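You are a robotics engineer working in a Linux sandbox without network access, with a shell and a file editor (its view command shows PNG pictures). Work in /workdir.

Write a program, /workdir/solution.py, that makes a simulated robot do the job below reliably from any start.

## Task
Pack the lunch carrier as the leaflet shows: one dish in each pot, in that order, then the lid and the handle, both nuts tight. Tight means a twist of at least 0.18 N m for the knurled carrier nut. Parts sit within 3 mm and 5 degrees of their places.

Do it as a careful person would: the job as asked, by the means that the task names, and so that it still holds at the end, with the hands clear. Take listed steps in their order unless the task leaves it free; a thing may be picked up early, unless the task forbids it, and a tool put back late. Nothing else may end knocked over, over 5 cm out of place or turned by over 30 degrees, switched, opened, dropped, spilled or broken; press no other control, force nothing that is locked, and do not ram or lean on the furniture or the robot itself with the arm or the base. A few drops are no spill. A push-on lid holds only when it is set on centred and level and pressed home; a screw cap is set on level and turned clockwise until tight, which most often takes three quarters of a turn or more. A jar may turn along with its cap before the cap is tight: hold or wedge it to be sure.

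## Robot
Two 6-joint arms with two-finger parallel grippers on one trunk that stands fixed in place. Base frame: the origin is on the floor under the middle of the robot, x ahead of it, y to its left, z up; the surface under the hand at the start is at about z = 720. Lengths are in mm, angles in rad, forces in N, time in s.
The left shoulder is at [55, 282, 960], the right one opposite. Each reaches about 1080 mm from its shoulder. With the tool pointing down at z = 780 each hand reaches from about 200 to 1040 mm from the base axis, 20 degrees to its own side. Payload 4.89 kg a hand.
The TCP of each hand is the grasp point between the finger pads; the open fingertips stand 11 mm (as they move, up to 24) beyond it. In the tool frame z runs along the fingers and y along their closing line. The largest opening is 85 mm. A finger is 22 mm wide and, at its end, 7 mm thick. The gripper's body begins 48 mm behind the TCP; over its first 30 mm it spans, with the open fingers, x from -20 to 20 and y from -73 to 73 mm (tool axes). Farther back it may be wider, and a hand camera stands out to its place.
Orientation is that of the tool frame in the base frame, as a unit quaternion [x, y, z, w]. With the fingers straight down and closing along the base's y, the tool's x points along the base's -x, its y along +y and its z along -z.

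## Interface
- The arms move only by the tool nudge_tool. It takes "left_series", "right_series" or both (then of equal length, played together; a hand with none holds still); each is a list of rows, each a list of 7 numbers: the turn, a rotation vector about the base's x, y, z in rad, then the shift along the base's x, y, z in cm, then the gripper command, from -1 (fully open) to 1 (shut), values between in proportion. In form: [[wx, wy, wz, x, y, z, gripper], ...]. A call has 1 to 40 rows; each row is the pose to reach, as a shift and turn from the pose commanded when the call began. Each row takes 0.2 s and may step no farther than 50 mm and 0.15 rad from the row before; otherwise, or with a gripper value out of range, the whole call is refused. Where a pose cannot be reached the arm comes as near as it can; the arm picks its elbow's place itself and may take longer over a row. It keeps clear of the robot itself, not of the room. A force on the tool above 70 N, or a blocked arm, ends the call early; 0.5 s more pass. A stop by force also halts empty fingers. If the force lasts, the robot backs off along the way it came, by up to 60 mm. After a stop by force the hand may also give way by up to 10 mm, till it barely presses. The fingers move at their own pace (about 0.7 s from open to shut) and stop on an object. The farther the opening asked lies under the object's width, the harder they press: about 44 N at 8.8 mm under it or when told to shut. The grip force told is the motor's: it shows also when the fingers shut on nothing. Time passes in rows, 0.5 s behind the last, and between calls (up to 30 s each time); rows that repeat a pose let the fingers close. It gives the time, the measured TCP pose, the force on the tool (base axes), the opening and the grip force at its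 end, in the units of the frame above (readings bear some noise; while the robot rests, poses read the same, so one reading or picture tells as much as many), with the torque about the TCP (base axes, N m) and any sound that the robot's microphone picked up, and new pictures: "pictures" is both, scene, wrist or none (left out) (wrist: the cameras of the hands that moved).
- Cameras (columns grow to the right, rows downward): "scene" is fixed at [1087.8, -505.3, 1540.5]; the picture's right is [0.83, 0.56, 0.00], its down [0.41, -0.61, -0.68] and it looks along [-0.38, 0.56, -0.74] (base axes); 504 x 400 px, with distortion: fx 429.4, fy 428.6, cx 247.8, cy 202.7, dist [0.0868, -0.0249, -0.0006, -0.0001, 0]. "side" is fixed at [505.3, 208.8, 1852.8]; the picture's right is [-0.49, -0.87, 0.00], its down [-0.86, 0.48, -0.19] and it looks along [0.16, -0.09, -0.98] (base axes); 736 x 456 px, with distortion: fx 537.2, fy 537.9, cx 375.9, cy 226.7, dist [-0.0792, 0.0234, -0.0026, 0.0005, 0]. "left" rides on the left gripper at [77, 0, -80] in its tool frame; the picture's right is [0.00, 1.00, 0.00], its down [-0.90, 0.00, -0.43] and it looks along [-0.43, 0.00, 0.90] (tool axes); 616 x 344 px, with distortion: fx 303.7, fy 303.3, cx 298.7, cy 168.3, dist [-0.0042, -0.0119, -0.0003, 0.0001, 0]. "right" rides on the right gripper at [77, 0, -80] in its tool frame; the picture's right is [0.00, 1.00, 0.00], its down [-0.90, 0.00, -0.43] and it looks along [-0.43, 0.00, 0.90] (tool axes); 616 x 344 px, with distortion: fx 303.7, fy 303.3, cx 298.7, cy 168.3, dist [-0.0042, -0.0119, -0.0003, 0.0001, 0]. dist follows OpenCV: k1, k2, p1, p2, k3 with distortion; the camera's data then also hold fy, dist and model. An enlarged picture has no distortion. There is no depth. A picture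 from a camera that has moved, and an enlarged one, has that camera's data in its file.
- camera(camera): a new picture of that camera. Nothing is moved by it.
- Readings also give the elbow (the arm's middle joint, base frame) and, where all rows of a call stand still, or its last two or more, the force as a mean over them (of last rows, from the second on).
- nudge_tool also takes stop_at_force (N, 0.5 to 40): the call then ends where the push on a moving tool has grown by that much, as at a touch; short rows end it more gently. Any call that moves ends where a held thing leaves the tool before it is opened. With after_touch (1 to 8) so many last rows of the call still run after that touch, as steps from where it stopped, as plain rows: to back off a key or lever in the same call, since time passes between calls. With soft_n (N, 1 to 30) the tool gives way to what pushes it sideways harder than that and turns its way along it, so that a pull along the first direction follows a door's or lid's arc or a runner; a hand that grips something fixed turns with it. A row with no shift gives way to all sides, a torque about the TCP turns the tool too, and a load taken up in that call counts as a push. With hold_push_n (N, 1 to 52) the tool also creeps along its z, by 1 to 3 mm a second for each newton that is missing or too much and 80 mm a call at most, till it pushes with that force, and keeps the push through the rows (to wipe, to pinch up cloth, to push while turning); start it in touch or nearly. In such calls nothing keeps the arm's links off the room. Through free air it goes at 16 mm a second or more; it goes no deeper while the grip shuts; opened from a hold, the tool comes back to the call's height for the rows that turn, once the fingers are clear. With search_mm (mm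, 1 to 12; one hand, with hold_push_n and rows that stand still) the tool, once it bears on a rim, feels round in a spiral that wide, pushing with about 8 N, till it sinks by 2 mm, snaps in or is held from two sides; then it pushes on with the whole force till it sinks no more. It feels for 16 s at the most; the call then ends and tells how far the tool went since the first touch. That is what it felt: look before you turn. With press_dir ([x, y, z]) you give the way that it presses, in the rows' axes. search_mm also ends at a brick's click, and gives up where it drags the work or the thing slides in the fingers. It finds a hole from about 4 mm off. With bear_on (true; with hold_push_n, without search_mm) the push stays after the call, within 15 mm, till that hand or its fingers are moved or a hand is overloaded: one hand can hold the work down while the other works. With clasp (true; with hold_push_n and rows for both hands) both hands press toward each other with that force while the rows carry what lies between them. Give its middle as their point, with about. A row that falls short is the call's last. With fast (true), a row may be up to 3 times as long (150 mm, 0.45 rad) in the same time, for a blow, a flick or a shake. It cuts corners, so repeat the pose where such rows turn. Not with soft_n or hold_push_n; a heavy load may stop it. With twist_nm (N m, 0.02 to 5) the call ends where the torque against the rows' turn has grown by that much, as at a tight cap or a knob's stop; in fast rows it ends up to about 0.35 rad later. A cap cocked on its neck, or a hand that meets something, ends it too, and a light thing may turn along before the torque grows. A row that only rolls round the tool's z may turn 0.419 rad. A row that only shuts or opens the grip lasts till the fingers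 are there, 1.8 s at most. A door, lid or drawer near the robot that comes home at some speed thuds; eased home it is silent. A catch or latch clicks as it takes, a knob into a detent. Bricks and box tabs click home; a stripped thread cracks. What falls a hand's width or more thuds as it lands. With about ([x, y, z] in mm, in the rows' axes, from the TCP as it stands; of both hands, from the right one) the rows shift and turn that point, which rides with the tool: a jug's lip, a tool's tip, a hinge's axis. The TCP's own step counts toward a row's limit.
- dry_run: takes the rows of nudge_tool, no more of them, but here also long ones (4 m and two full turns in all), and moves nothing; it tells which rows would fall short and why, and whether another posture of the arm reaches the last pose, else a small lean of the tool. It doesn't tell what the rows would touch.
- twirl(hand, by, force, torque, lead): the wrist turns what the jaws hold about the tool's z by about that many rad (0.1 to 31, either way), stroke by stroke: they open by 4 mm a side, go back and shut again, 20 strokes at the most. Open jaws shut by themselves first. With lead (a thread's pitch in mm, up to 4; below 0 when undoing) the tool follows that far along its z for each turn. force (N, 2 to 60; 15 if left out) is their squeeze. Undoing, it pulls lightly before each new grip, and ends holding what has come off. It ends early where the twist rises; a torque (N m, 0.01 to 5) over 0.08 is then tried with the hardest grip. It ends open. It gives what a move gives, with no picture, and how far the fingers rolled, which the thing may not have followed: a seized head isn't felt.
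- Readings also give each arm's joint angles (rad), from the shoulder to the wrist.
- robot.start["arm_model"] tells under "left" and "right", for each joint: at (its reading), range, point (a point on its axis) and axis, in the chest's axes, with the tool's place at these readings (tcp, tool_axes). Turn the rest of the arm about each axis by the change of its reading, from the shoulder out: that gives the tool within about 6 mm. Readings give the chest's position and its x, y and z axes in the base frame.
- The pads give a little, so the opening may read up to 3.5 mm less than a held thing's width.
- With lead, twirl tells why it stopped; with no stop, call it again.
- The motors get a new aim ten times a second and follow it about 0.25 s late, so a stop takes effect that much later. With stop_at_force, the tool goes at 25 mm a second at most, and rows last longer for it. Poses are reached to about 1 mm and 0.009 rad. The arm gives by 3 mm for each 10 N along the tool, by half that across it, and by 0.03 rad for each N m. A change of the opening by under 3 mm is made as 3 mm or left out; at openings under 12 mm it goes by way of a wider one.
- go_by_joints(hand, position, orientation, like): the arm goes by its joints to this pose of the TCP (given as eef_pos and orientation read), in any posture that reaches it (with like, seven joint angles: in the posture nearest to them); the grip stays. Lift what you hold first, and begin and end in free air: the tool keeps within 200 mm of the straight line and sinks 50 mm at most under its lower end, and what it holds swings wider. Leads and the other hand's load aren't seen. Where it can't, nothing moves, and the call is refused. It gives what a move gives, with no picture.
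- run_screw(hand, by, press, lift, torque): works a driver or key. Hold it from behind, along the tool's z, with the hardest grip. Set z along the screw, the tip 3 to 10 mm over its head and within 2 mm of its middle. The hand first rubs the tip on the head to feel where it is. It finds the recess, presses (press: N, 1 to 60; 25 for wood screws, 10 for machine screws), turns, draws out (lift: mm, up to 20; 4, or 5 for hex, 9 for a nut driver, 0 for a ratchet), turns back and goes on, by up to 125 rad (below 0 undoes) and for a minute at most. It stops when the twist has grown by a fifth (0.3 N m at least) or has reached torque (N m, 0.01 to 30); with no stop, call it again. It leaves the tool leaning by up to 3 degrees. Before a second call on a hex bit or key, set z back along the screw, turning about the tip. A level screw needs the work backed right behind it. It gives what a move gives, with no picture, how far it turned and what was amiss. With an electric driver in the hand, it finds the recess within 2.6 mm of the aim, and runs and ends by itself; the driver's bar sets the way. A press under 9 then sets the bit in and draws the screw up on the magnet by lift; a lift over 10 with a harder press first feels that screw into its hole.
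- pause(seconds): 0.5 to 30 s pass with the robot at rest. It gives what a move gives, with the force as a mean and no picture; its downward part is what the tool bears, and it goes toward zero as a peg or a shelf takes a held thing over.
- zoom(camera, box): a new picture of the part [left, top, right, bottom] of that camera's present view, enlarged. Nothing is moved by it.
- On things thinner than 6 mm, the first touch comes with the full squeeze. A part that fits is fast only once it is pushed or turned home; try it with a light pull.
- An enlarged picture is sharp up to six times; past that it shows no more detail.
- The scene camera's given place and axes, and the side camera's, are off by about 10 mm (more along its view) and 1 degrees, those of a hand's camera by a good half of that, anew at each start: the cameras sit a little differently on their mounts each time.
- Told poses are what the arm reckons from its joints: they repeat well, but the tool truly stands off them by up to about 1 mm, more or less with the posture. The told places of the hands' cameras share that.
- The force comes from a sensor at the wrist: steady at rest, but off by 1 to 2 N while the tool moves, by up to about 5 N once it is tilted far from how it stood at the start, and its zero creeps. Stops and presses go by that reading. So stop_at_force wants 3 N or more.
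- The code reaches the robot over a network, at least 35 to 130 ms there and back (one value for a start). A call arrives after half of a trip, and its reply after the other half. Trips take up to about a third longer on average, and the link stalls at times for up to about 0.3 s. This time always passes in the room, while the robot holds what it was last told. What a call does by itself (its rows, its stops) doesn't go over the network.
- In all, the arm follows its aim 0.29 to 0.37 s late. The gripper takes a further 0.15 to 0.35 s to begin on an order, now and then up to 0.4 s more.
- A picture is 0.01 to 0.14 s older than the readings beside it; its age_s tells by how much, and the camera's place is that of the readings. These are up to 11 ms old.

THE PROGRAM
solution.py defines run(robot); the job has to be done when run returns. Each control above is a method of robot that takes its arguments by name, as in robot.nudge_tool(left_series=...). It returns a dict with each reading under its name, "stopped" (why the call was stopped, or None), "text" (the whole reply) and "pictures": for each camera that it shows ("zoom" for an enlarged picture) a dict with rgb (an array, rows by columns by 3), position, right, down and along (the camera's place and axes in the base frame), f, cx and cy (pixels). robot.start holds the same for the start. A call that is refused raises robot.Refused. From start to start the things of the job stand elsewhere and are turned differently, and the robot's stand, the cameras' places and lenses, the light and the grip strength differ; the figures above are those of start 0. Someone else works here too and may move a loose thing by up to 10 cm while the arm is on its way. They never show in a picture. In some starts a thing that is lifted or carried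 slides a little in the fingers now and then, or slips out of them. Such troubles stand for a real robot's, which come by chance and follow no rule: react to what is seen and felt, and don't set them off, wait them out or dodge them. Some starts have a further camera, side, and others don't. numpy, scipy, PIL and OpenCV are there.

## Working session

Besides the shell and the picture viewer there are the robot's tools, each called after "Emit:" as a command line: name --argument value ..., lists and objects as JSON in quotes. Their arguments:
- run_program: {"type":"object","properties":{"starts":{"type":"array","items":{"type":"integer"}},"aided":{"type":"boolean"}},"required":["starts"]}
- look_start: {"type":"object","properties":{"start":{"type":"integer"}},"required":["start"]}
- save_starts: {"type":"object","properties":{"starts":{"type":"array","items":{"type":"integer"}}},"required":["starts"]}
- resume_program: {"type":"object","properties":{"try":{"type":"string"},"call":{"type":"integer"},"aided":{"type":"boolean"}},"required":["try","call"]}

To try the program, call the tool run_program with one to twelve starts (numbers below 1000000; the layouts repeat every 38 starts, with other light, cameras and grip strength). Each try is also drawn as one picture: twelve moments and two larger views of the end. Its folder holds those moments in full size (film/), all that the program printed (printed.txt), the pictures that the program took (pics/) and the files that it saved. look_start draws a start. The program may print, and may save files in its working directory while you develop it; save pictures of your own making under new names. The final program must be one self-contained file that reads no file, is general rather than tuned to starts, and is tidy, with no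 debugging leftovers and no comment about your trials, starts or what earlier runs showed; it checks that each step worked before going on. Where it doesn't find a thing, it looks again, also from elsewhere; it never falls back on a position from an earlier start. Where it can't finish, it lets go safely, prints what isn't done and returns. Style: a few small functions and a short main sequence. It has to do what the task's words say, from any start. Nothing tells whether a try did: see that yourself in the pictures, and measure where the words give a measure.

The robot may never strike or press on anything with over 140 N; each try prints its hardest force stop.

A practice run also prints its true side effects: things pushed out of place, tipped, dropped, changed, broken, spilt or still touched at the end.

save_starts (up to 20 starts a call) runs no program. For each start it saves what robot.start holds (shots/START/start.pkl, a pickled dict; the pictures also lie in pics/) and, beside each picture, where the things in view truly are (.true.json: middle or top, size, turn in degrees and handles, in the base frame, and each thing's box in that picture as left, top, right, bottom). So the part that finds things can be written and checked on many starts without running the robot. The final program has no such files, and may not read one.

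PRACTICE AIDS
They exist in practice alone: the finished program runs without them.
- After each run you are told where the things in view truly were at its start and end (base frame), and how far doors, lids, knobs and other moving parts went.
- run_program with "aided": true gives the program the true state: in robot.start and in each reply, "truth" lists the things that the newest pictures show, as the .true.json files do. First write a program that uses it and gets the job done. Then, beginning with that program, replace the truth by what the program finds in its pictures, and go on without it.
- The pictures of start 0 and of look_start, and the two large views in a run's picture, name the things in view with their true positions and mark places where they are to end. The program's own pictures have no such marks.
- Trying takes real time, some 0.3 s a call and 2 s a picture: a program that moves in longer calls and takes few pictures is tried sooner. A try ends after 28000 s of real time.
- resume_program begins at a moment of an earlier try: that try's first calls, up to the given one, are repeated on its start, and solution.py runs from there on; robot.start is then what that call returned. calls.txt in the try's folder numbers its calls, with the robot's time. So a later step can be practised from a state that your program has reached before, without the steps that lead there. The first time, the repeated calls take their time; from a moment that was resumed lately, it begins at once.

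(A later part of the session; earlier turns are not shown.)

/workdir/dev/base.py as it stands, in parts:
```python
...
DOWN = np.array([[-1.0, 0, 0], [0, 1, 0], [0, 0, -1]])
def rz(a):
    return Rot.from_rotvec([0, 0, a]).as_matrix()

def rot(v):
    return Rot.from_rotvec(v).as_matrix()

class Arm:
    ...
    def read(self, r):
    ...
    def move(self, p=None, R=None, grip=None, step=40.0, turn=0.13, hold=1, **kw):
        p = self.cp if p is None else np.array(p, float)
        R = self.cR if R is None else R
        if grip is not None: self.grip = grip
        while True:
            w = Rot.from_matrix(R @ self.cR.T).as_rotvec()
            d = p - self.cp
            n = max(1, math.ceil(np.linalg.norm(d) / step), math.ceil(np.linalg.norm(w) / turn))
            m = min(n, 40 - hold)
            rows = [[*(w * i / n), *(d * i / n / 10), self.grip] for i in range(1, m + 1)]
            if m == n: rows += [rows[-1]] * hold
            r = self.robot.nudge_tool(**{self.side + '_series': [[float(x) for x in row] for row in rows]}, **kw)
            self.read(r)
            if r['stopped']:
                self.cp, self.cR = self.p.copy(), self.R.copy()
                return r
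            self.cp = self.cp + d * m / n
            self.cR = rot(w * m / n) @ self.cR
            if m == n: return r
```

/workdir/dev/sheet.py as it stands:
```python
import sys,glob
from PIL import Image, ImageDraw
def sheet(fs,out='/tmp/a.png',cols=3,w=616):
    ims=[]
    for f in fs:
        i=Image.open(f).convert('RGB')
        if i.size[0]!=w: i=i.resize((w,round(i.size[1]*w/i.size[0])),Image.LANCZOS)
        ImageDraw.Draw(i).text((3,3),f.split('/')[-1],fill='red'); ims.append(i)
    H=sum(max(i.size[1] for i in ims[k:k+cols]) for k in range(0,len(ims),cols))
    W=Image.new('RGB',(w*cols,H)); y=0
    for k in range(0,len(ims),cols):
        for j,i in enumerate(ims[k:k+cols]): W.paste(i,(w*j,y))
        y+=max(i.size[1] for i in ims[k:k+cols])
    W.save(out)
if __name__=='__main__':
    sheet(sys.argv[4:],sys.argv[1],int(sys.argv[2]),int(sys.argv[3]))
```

View /tmp/a.png

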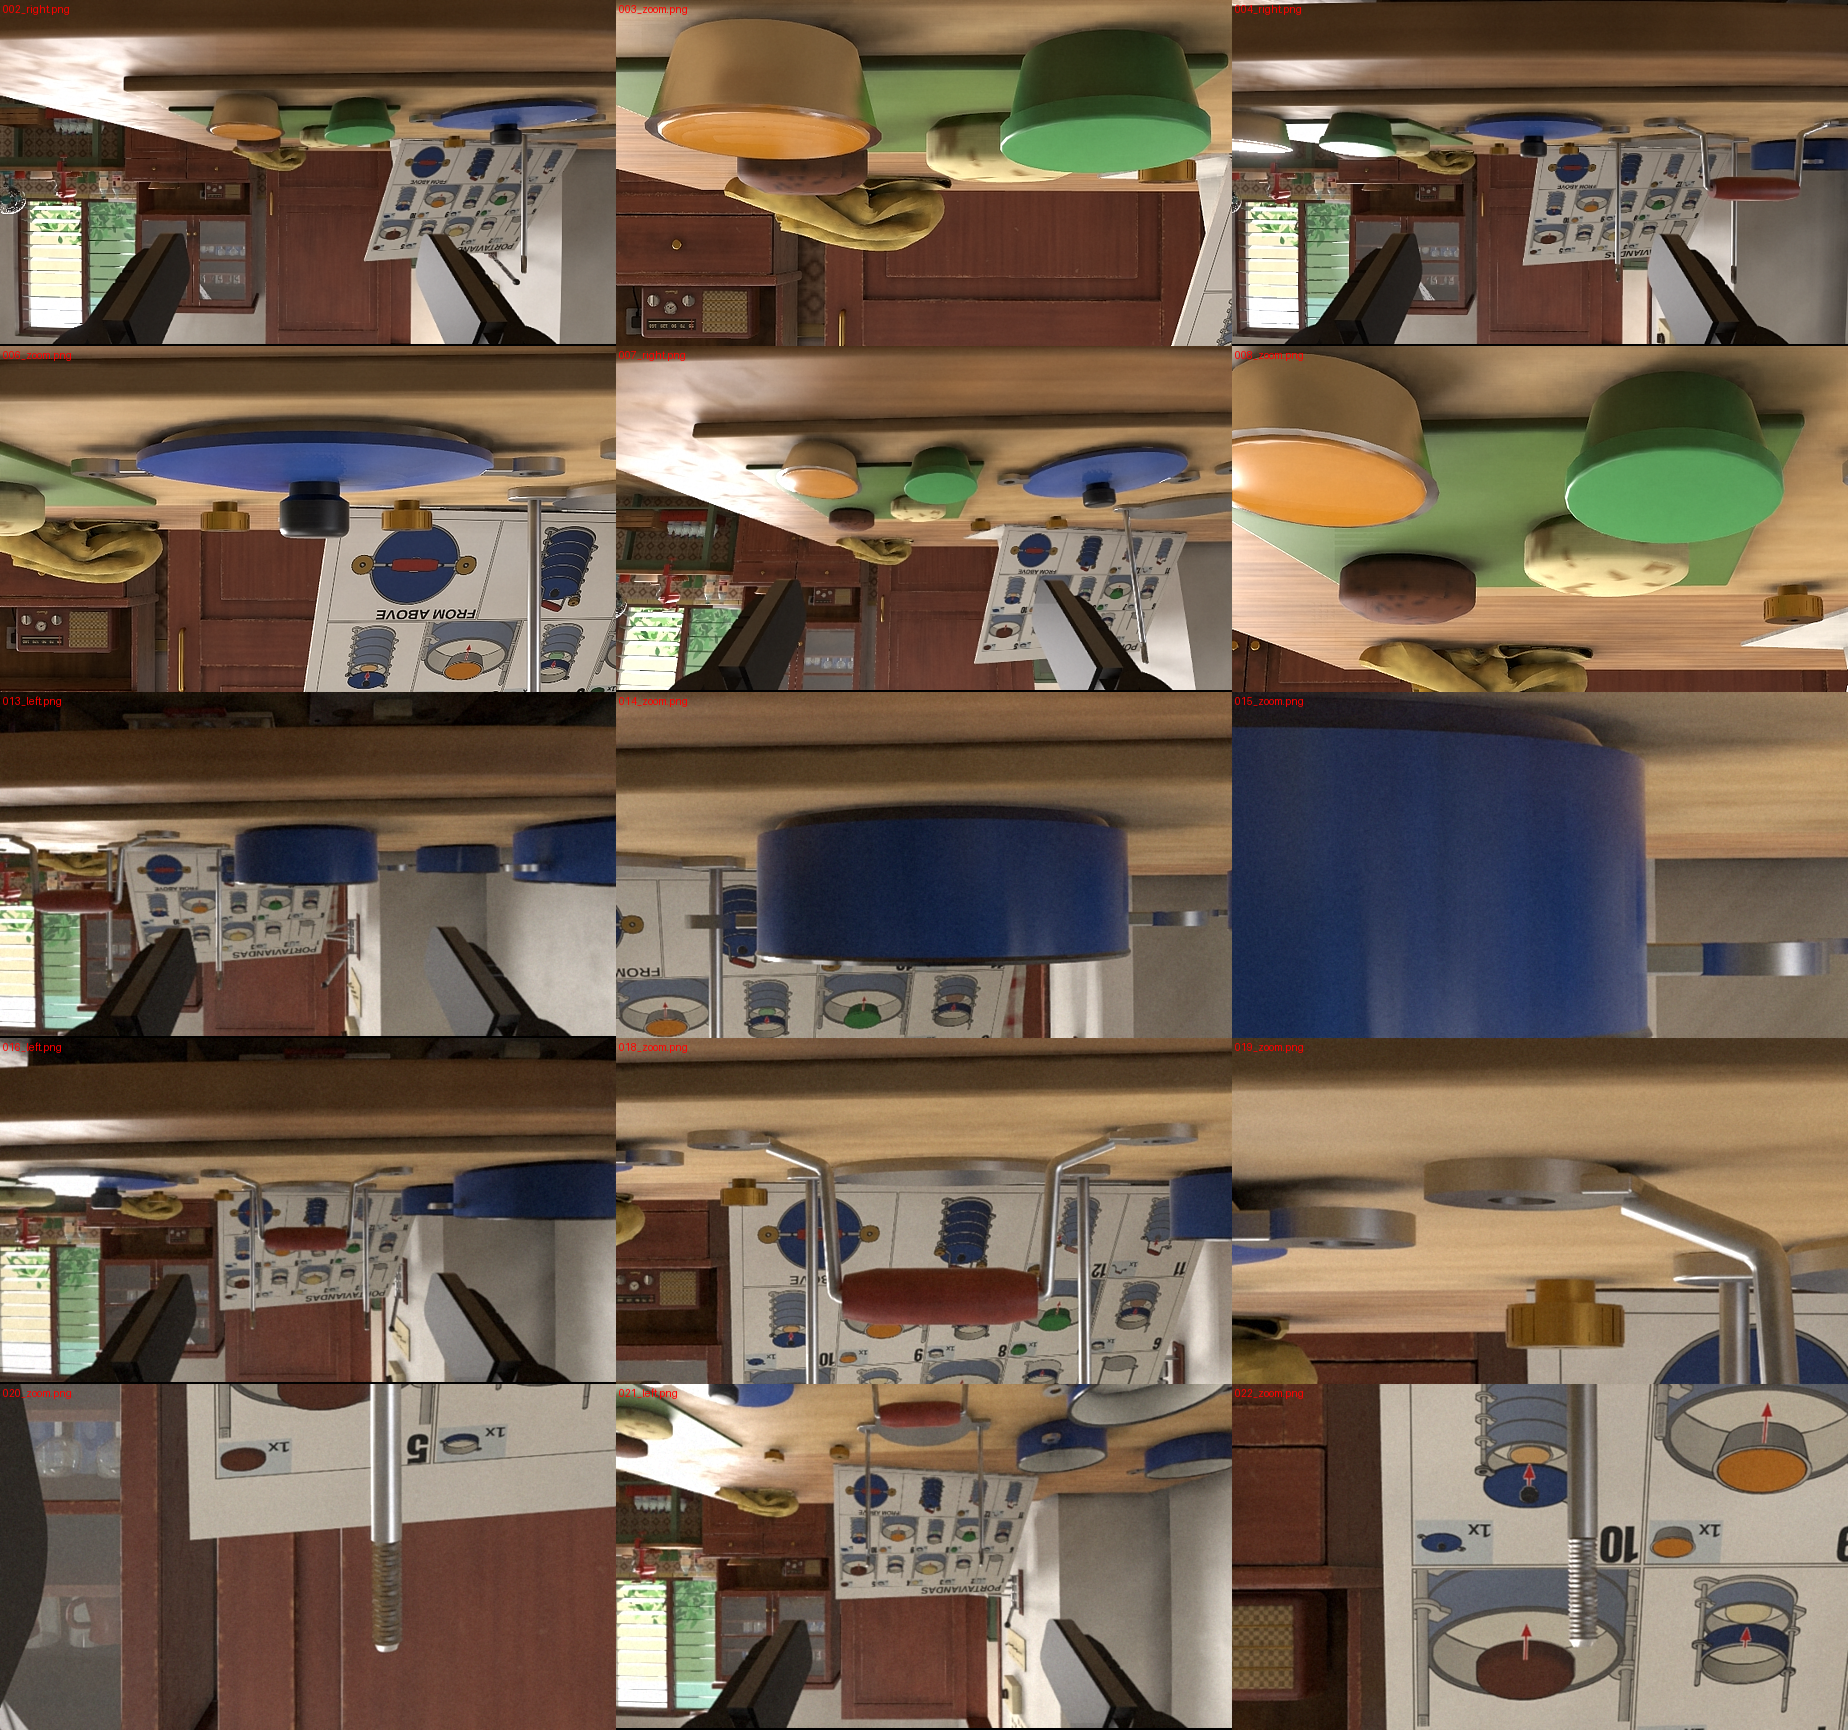

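View /tmp/b.png

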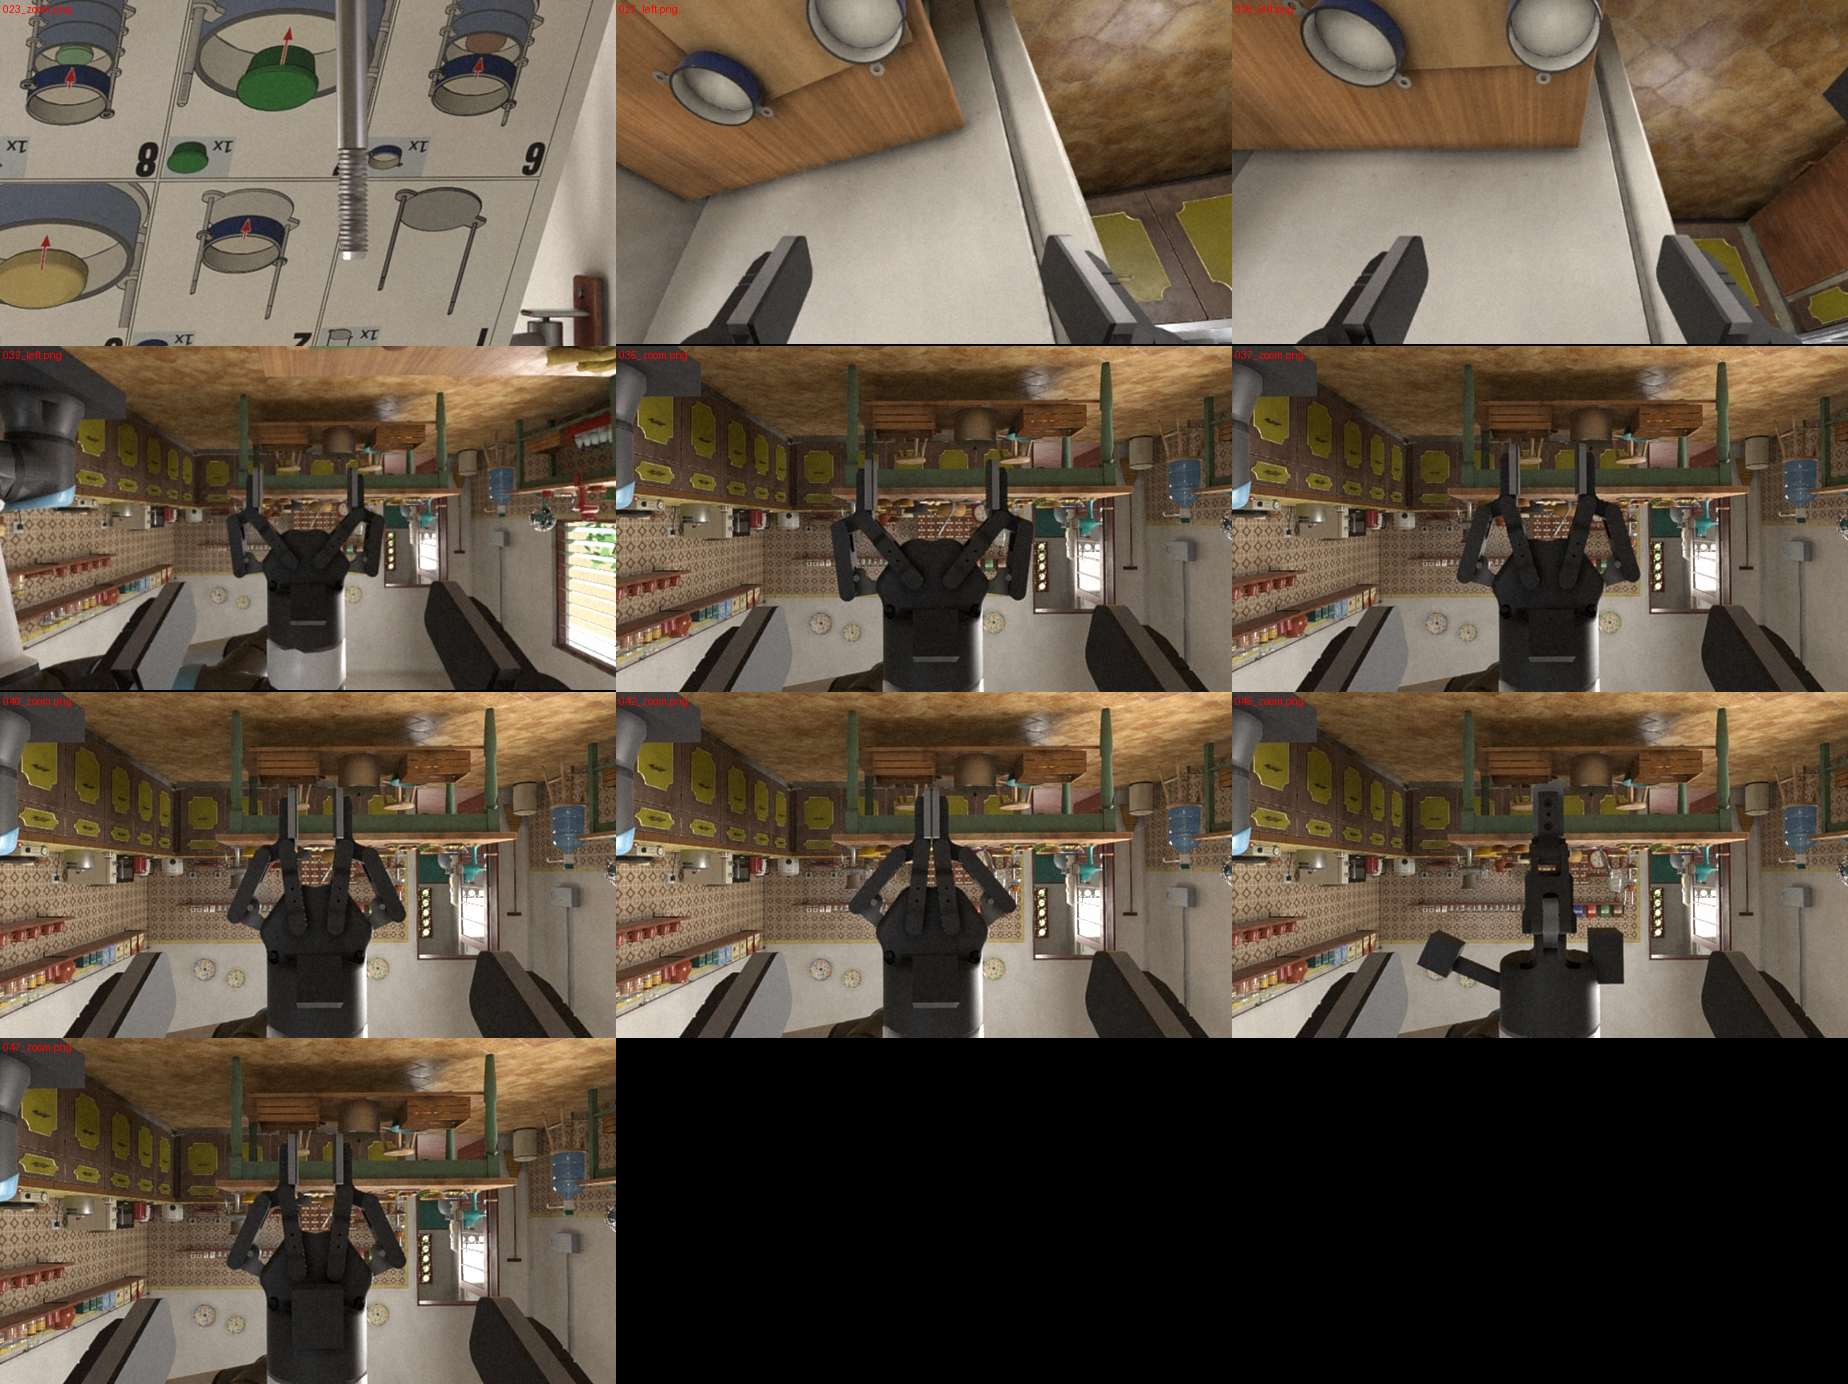

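```bash
cd /workdir; python3 - <<'E'
s=open('dev/base.py').read()
s=s.replace("""            self.cR = rot(w * m / n) @ self.cR
""","""            self.cR = rot(w * m / n) @ self.cR
            if np.linalg.norm(self.cp - self.p) > 4 and np.linalg.norm(self.F) < 8:
                print('short', self.cp - self.p); self.cp, self.cR = self.p.copy(), self.R.copy(); return r
""")
s+='''
def G(w): return float(np.clip(1 - (w - 0.4) / 42.55, -1, 1))
def tip(w): return 24 - 57.15 * (0.9948 - math.sqrt(1 - (w / 114.3 - 0.102) ** 2))
def Z(u, v, k): return [u - 308 / k, v - 172 / k, u + 308 / k, v + 172 / k]
def show(a, tag=''):
    r = a.last
    print(tag, a.side, 't', r['clock'], a.p, 'F', a.F, 'M', a.M, 'w', a.width, 'gf', a.gf, r['stopped'], [l for l in r['text'].split('\\n') if not l.startswith(('left_', 'right_', 'chest', 'clock'))])
def tr(r, *names):
    for t in r.get('truth', []):
        if any(n in t['name'] for n in names): print('   ', t['name'], t['centre'], t['yaw'], t['tilt'], t['foot_top_z'], {k:v for k,v in t.items() if k not in ('name','centre','yaw','tilt','foot_top_z','box','size')})
'''
open('dev/base.py','w').write(s)
E
cat > dev/ex3.py <<'E'
def run(robot):
    L, A = Arm(robot,'left'), Arm(robot,'right')
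    fy=math.radians(-88); F=np.array([749,70,0.])
    def pot(c,yaw,k):
        yaw=math.radians(yaw)
        e=np.array([math.cos(yaw),math.sin(yaw),0]); n=np.array([-e[1],e[0],0])
        R=rz(yaw)@DOWN
        g=np.array([*c,0.])-53*n
        L.move([*g[:2],1000]); L.move(R=R,grip=G(30))
        L.move([*g[:2],810],pictures='wrist'); L.move([*g[:2],768-18+24],stop_at_force=5); show(L,'down')
        L.move(grip=1,hold=6); show(L,'grip')
        L.move([*g[:2],960],pictures='both',hold=3); show(L,'lift'); tr(L.last,'pot')
        e=np.array([math.cos(fy),math.sin(fy),0]); n=np.array([-e[1],e[0],0]); g=F-53*n
        L.move([*g[:2],935],rz(fy)@DOWN,pictures='wrist',hold=3); show(L,'above'); tr(L.last,'pot','frame')
        robot.zoom(camera='right',box=Z(299,168,2))
        L.move([*g[:2],905],stop_at_force=3,step=2,pictures='wrist'); show(L,'in'); tr(L.last,'pot','frame')
        robot.zoom(camera='right',box=Z(299,168,2))
        L.move([*g[:2],770+34*k],stop_at_force=4,step=5,pictures='wrist'); show(L,'seat'); tr(L.last,'pot','frame')
        L.move(grip=G(20),hold=3); L.move([*g[:2],960],pictures='both'); tr(L.last,'pot','frame')
        L.move([620,300,1000])
    def watch():
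        R=rz(1.2)@rot([0,-0.7,0])@DOWN
        A.move(np.array([749,70,905])-R@(np.array([77,0,-80.])+np.array([-.43,0,.903])*330),R)
    watch()
    pot([620,240],-88,0)
    A.move([600,-200,1000],DOWN)
    for name,c,d in (('corn',[707,-240,744],56),('patty',[765,-319,745],54),('green',[603,-225,750],49),('flan',[597,-304,748],54)):
        A.move([c[0],c[1],850],rz(1.57)@DOWN if name in('green','flan') else DOWN,grip=G(d+16))
        if name in ('green','flan'): A.move(R=DOWN)
        A.move([c[0],c[1],c[2]-6+20],stop_at_force=4,pictures='wrist'); show(A,name)
        for w in (d+6,d+2.5,d-0.7,d-4):
            A.move(grip=G(w),hold=4); show(A,'w%.1f'%w)
            if A.gf>2: break
        A.move([c[0],c[1],c[2]+25],hold=3,pictures='wrist'); show(A,'lift'); tr(A.last,name)
        A.move([c[0],c[1],c[2]-6+20],hold=1); A.move(grip=G(d+16),hold=3); A.move([c[0],c[1],850],pictures='wrist')
E
cat dev/base.py dev/ex3.py > solution.py
```

```text
(no output)
```

Emit:
run_program --starts '[0]' --aided true

```text
start 0: the program ran to its end; ended at 123 s after 57 calls; force stops 0; side effects: none; picture: runs/005_start0/film.png
truly, at the start (base frame, mm): lunch carrier frame middle [749.0, 70.0, 816.0], turned -88.0 degrees; carrier pot middle [783.0, 250.0, 749.0], turned -148.0 degrees; thick corn cake middle [707.0, -240.0, 744.0], turned 49.0 degrees; carrier pot middle [620.0, 240.0, 749.0], turned -88.0 degrees; pork patty middle [765.0, -319.0, 745.0], turned -88.0 degrees; carrier pot middle [822.0, 459.0, 749.0], turned -49.0 degrees; green sauce tub middle [603.0, -225.0, 744.0], turned 177.0 degrees; carrier pot middle [579.0, 438.0, 749.0], turned 82.0 degrees; little caramel flan middle [597.0, -304.0, 742.0], turned -23.0 degrees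; carrier lid middle [634.0, -99.0, 744.0], turned -88.0 degrees; carrier handle middle [614.0, 65.0, 760.0], turned -88.0 degrees; knurled carrier nut middle [819.0, -49.0, 738.0], turned -160.0 degrees; knurled carrier nut middle [833.0, -151.0, 738.0], turned -48.0 degrees; green serving mat middle [713.0, -276.0, 732.0], turned -88.0 degrees; lunch board middle [699.0, 68.0, 725.0], turned -88.0 degrees
truly, at the end (base frame, mm): lunch carrier frame middle [752.0, 73.0, 816.0], turned -95.0 degrees; carrier pot middle [783.0, 250.0, 749.0], turned -148.0 degrees; thick corn cake middle [707.0, -242.0, 744.0], turned 49.0 degrees; carrier pot middle [743.0, 70.0, 755.0], turned -26.0 degrees; pork patty middle [765.0, -321.0, 745.0], turned -87.0 degrees; carrier pot middle [822.0, 459.0, 749.0], turned -49.0 degrees; green sauce tub middle [603.0, -227.0, 744.0], turned 177.0 degrees; carrier pot middle [579.0, 438.0, 749.0], turned 82.0 degrees; little caramel flan middle [597.0, -305.0, 742.0], turned -24.0 degrees; carrier lid middle [634.0, -99.0, 744.0], turned -88.0 degrees; carrier handle middle [614.0, 65.0, 760.0], turned -88.0 degrees; knurled carrier nut middle [819.0, -49.0, 738.0], turned -160.0 degrees; knurled carrier nut middle [833.0, -151.0, 738.0], turned -48.0 degrees; green serving mat middle [713.0, -276.0, 732.0], turned -88.0 degrees; lunch board middle [699.0, 68.0, 725.0], turned -88.0 degrees
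 z of: [2.967, -2.967]"]
w50.0 right t 67.5 [ 765.  -319.6  759.7] F [0.2 0.3 1.8] M [-0.04  0.01  0.04] w 51.3 gf 3.4 None ["right joints allow a turn about the tool's z of: [2.967, -2.967]"]
lift right t 69.0 [ 765.2 -319.7  770.3] F [ 0.  -0.1 -0.8] M [ 0.02 -0.02  0.02] w 50.7 gf 3.6 None ["right joints allow a turn about the tool's z of: [2.967, -2.967]"]
    pork patty [765.0, -321.0, 756.0] -87.0 0 [745.0, 767.0] {}
green right t 85.4 [ 603.  -225.7  764.3] F [ 0.3 -0.9  1.4] M [0.11 0.01 0.02] w 64.3 gf 0.1 None ["right joints allow a turn about the tool's z of: [2.793, -3.142]"]
w55.0 right t 87.5 [ 603.  -225.7  764.4] F [ 0.1 -0.7  1.3] M [ 0.1  -0.02  0.02] w 54.7 gf 0.0 None ["right joints allow a turn about the tool's z of: [2.793, -3.142]"]
w51.5 right t 89.3 [ 603.  -225.7  764.4] F [ 0.  -0.6  1.4] M [ 0.09 -0.03  0.01] w 51.7 gf 0.1 None ["right joints allow a turn about the tool's z of: [2.793, -3.142]"]
w48.3 right t 91.1 [ 603.  -225.7  764.4] F [ 0.1 -0.9  1.4] M [ 0.11 -0.02  0.02] w 48.3 gf 2.2 None ["right joints allow a turn about the tool's z of: [2.793, -3.142]"]
lift right t 92.6 [ 602.8 -225.6  774.6] F [ 0.5 -0.1 -0.7] M [0.01 0.08 0.  ] w 48.3 gf 1.8 None ["right joints allow a turn about the tool's z of: [2.793, -3.142]"]
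    green sauce tub [603.0, -227.0, 754.0] 177.0 9 [739.0, 769.0] {}
    green serving mat [713.0, -276.0, 732.0] -88.0 0 [730.0, 734.0] {}
flan right t 108.9 [ 597.1 -304.8  762.3] F [0.5 0.2 1.2] M [-0.02  0.08  0.03] w 70.0 gf 0.0 None ["right joints allow a turn about the tool's z of: [2.967, -2.967]"]
w60.0 right t 111.0 [ 597.1 -304.8  762.3] F [0.3 0.1 0.9] M [-0.01  0.04  0.04] w 59.8 gf 0.1 None ["right joints allow a turn about the tool's z of: [2.967, -2.967]"]
w56.5 right t 112.8 [ 597.1 -304.8  762.3] F [0.1 0.2 0.6] M [-0.03  0.    0.03] w 56.1 gf 0.1 None ["right joints allow a turn about the tool's z of: [2.967, -2.967]"]
w53.3 right t 114.6 [ 597.1 -304.8  762.3] F [0.5 0.2 0.8] M [-0.04  0.07  0.04] w 53.0 gf 0.1 None ["right joints allow a turn about the tool's z of: [2.967, -2.967]"]
w50.0 right t 116.8 [ 597.1 -304.8  762.5] F [0.4 0.2 1.5] M [-0.03  0.04  0.03] w 50.0 gf 1.3 None ["right joints allow a turn about the tool's z of: [2.967, -2.967]"]
lift right t 118.4 [ 596.9 -304.6  773.3] F [ 0.4 -0.1 -0.5] M [0.02 0.05 0.01] w 49.6 gf 1.1 None ["right joints allow a turn about the tool's z of: [2.967, -2.967]"]
    little caramel flan [597.0, -305.0, 753.0] -24.0 6 [739.0, 767.0] {}
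```

```bash
cd /workdir; sed -e 's/\["right joints allow.*//; s/\["left joints allow.*//' runs/005_start0/printed.txt | head -70;  python3 dev/sheet.py /tmp/a.png 3 616 $(ls runs/005_start0/pics/*.png | grep -v 000_ | head -15)
```

```text
down left t 12.3 [566.9 238.2 773.7] F [-0.6  0.1  0.7] M [-0.01 -0.08  0.02] w 29.2 gf 0.0 None 
grip left t 14.8 [566.9 238.2 773.7] F [-0.3  0.1  0.6] M [-0.05 -0.07 -0.01] w 4.8 gf 41.5 None 
lift left t 17.2 [566.4 237.9 960.1] F [-0.4  0.3 -1.3] M [-0.05  0.02  0.  ] w 4.8 gf 41.5 None 
    carrier pot [783.0, 250.0, 749.0] -148.0 0 [730.0, 768.0] {}
    carrier pot [619.0, 240.0, 935.0] -88.0 0 [916.0, 954.0] {}
    carrier pot [822.0, 459.0, 749.0] -49.0 0 [730.0, 768.0] {}
    carrier pot [579.0, 438.0, 749.0] 82.0 0 [730.0, 768.0] {}
above left t 19.7 [696.   68.2 934.6] F [-0.2 -0.3 -0.9] M [0.05 0.03 0.  ] w 4.8 gf 40.7 None 
    lunch carrier frame [752.0, 76.0, 816.0] -95.0 0 [730.0, 902.0] {}
    carrier pot [783.0, 250.0, 749.0] -148.0 0 [730.0, 768.0] {}
    carrier pot [748.0, 70.0, 910.0] -88.0 1 [890.0, 930.0] {}
    carrier pot [822.0, 459.0, 749.0] -49.0 0 [730.0, 768.0] {}
    carrier pot [579.0, 438.0, 749.0] 82.0 0 [730.0, 768.0] {}
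in left t 22.4 [696.1  68.2 920.8] F [ 0.2 -0.8 -0.2] M [0.1  0.09 0.  ] w 4.8 gf 40.6 stopped in row 10 (left hand): the force on the tool changed by as much as was asked; the commanded pose now lies on the row's line, as far along as the tool got 
    lunch carrier frame [752.0, 76.0, 816.0] -95.0 0 [730.0, 902.0] {}
    carrier pot [783.0, 250.0, 749.0] -148.0 0 [730.0, 768.0] {}
    carrier pot [748.0, 70.0, 896.0] -88.0 0 [876.0, 916.0] {}
    carrier pot [822.0, 459.0, 749.0] -49.0 0 [730.0, 768.0] {}
    carrier pot [579.0, 438.0, 749.0] 82.0 0 [730.0, 768.0] {}
seat left t 23.7 [696.3  67.8 919.1] F [ 0.5 -0.6 -1.1] M [0.08 0.15 0.02] w 4.8 gf 40.9 stopped in row 3 (left hand): the force on the tool changed by as much as was asked; the commanded pose now lies on the row's line, as far along as the tool got 
    lunch carrier frame [752.0, 76.0, 816.0] -95.0 0 [730.0, 902.0] {}
    carrier pot [783.0, 250.0, 749.0] -148.0 0 [730.0, 768.0] {}
    carrier pot [749.0, 70.0, 895.0] -88.0 3 [871.0, 918.0] {}
    carrier pot [822.0, 459.0, 749.0] -49.0 0 [730.0, 768.0] {}
    carrier pot [579.0, 438.0, 749.0] 82.0 0 [730.0, 768.0] {}
    lunch carrier frame [752.0, 73.0, 816.0] -95.0 0 [730.0, 902.0] {}
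    carrier pot [783.0, 250.0, 749.0] -148.0 0 [730.0, 768.0] {}
    carrier pot [743.0, 70.0, 755.0] -26.0 0 [736.0, 774.0] {}
    carrier pot [822.0, 459.0, 749.0] -49.0 0 [730.0, 768.0] {}
    carrier pot [579.0, 438.0, 749.0] 82.0 0 [730.0, 768.0] {}
corn right t 39.1 [ 707.  -240.4  757.7] F [ 0.  -0.1  0.3] M [0.01 0.   0.04] w 72.4 gf 0.1 None 
w62.0 right t 41.3 [ 707.  -240.3  757.7] F [-0.1 -0.2  0.3] M [ 0.02 -0.02  0.04] w 61.9 gf 0.1 None 
w58.5 right t 43.1 [ 707.  -240.4  757.7] F [ 0.1 -0.1  0.6] M [0.01 0.02 0.04] w 58.1 gf 0.1 None 
w55.3 right t 44.8 [ 707.  -240.4  757.8] F [ 0.1 -0.1  0.4] M [0.   0.02 0.03] w 55.1 gf 0.3 None 
w52.0 right t 47.0 [ 707.  -240.3  758.1] F [ 0.2 -0.2  1. ] M [0.02 0.02 0.03] w 51.7 gf 1.1 None 
lift right t 48.5 [ 706.8 -240.5  769.2] F [ 0.3 -0.3 -1.4] M [0.06 0.04 0.  ] w 51.7 gf 0.4 None 
    thick corn cake [707.0, -242.0, 755.0] 49.0 0 [745.0, 765.0] {}
patty right t 59.6 [ 764.9 -319.6  759.4] F [0.2 0.1 1. ] M [-0.01  0.03  0.03] w 68.7 gf 0.0 None 
w60.0 right t 61.8 [ 765.  -319.6  759.5] F [0.3 0.3 0.5] M [-0.04  0.04  0.03] w 59.5 gf 0.1 None 
w56.5 right t 63.5 [ 765.  -319.6  759.5] F [0.4 0.4 0.7] M [-0.06  0.06  0.04] w 56.8 gf 0.0 None 
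w53.3 right t 65.3 [ 765.  -319.6  759.5] F [0.4 0.3 1. ] M [-0.06  0.05  0.04] w 52.7 gf 1.1 None 
w50.0 right t 67.5 [ 765.  -319.6  759.7] F [0.2 0.3 1.8] M [-0.04  0.01  0.04] w 51.3 gf 3.4 None 
lift right t 69.0 [ 765.2 -319.7  770.3] F [ 0.  -0.1 -0.8] M [ 0.02 -0.02  0.02] w 50.7 gf 3.6 None 
    pork patty [765.0, -321.0, 756.0] -87.0 0 [745.0, 767.0] {}
green right t 85.4 [ 603.  -225.7  764.3] F [ 0.3 -0.9  1.4] M [0.11 0.01 0.02] w 64.3 gf 0.1 None 
w55.0 right t 87.5 [ 603.  -225.7  764.4] F [ 0.1 -0.7  1.3] M [ 0.1  -0.02  0.02] w 54.7 gf 0.0 None 
w51.5 right t 89.3 [ 603.  -225.7  764.4] F [ 0.  -0.6  1.4] M [ 0.09 -0.03  0.01] w 51.7 gf 0.1 None 
w48.3 right t 91.1 [ 603.  -225.7  764.4] F [ 0.1 -0.9  1.4] M [ 0.11 -0.02  0.02] w 48.3 gf 2.2 None 
lift right t 92.6 [ 602.8 -225.6  774.6] F [ 0.5 -0.1 -0.7] M [0.01 0.08 0.  ] w 48.3 gf 1.8 None 
    green sauce tub [603.0, -227.0, 754.0] 177.0 9 [739.0, 769.0] {}
    green serving mat [713.0, -276.0, 732.0] -88.0 0 [730.0, 734.0] {}
flan right t 108.9 [ 597.1 -304.8  762.3] F [0.5 0.2 1.2] M [-0.02  0.08  0.03] w 70.0 gf 0.0 None 
w60.0 right t 111.0 [ 597.1 -304.8  762.3] F [0.3 0.1 0.9] M [-0.01  0.04  0.04] w 59.8 gf 0.1 None 
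w56.5 right t 112.8 [ 597.1 -304.8  762.3] F [0.1 0.2 0.6] M [-0.03  0.    0.03] w 56.1 gf 0.1 None 
w53.3 right t 114.6 [ 597.1 -304.8  762.3] F [0.5 0.2 0.8] M [-0.04  0.07  0.04] w 53.0 gf 0.1 None 
w50.0 right t 116.8 [ 597.1 -304.8  762.5] F [0.4 0.2 1.5] M [-0.03  0.04  0.03] w 50.0 gf 1.3 None 
lift right t 118.4 [ 596.9 -304.6  773.3] F [ 0.4 -0.1 -0.5] M [0.02 0.05 0.01] w 49.6 gf 1.1 None 
    little caramel flan [597.0, -305.0, 753.0] -24.0 6 [739.0, 767.0] {}
```

View /tmp/a.png

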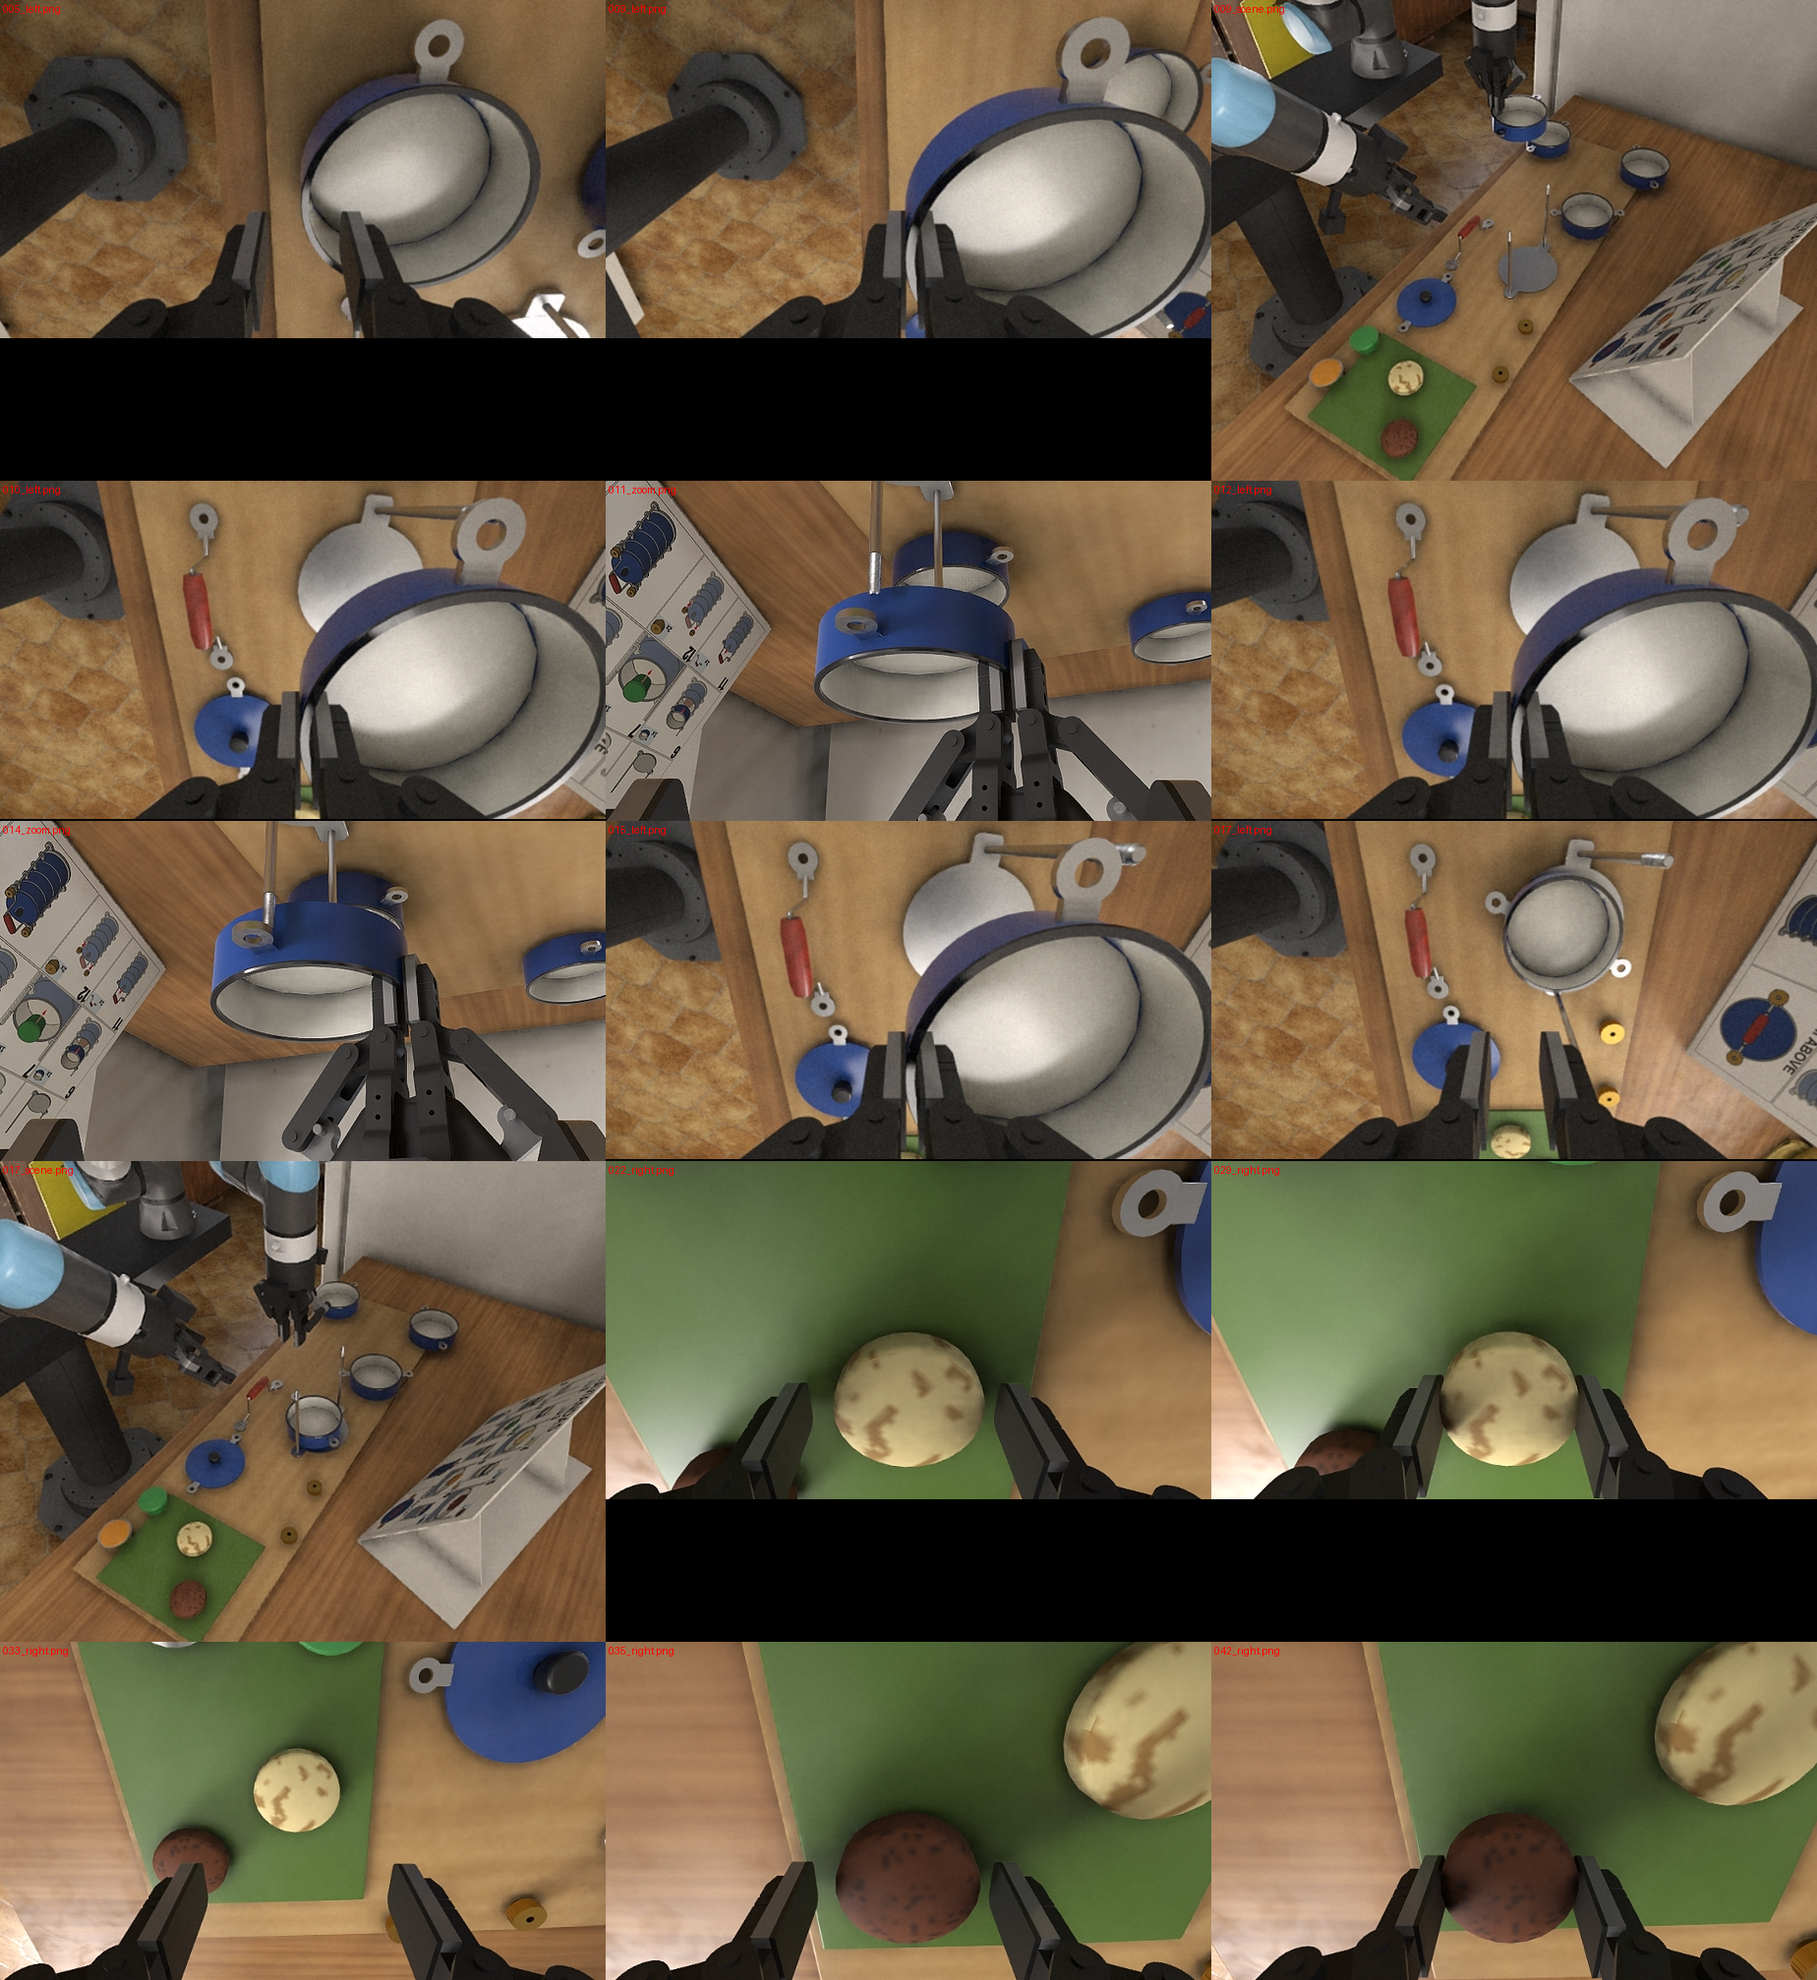

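```bash
cd /workdir; python3 - <<'E'
import json
from PIL import Image
import numpy as np
names=['thick corn cake','pork patty','green sauce tub','little caramel flan','knurled carrier nut','carrier lid','carrier handle','carrier pot']
S=100
W=Image.new('RGB',(19*S,len(names)*2*S))
for s in range(38):
    for k,n in enumerate(names):
        cam='left' if n in('carrier pot','carrier handle') else 'right'
        T=[t for t in json.load(open(f'shots/{s}/pics/000_{cam}.true.json'))['things'] if t['name']==n]
        if not T: continue
        t=T[0] if n!='carrier pot' else T[min(1,len(T)-1)]
        b=t['box']; c=((b[0]+b[2])/2,(b[1]+b[3])/2); h=max(b[2]-b[0],b[3]-b[1])*0.75
        im=Image.open(f'shots/{s}/pics/000_{cam}.png').crop((int(c[0]-h),int(c[1]-h),int(c[0]+h),int(c[1]+h))).resize((S,S),Image.LANCZOS)
        W.paste(im,(S*(s%19),S*(2*k+s//19)))
W.save('/tmp/a.png')
E
```

```text
Traceback (most recent call last):
  File "<stdin>", line 13, in <module>
KeyError: 'box'
```

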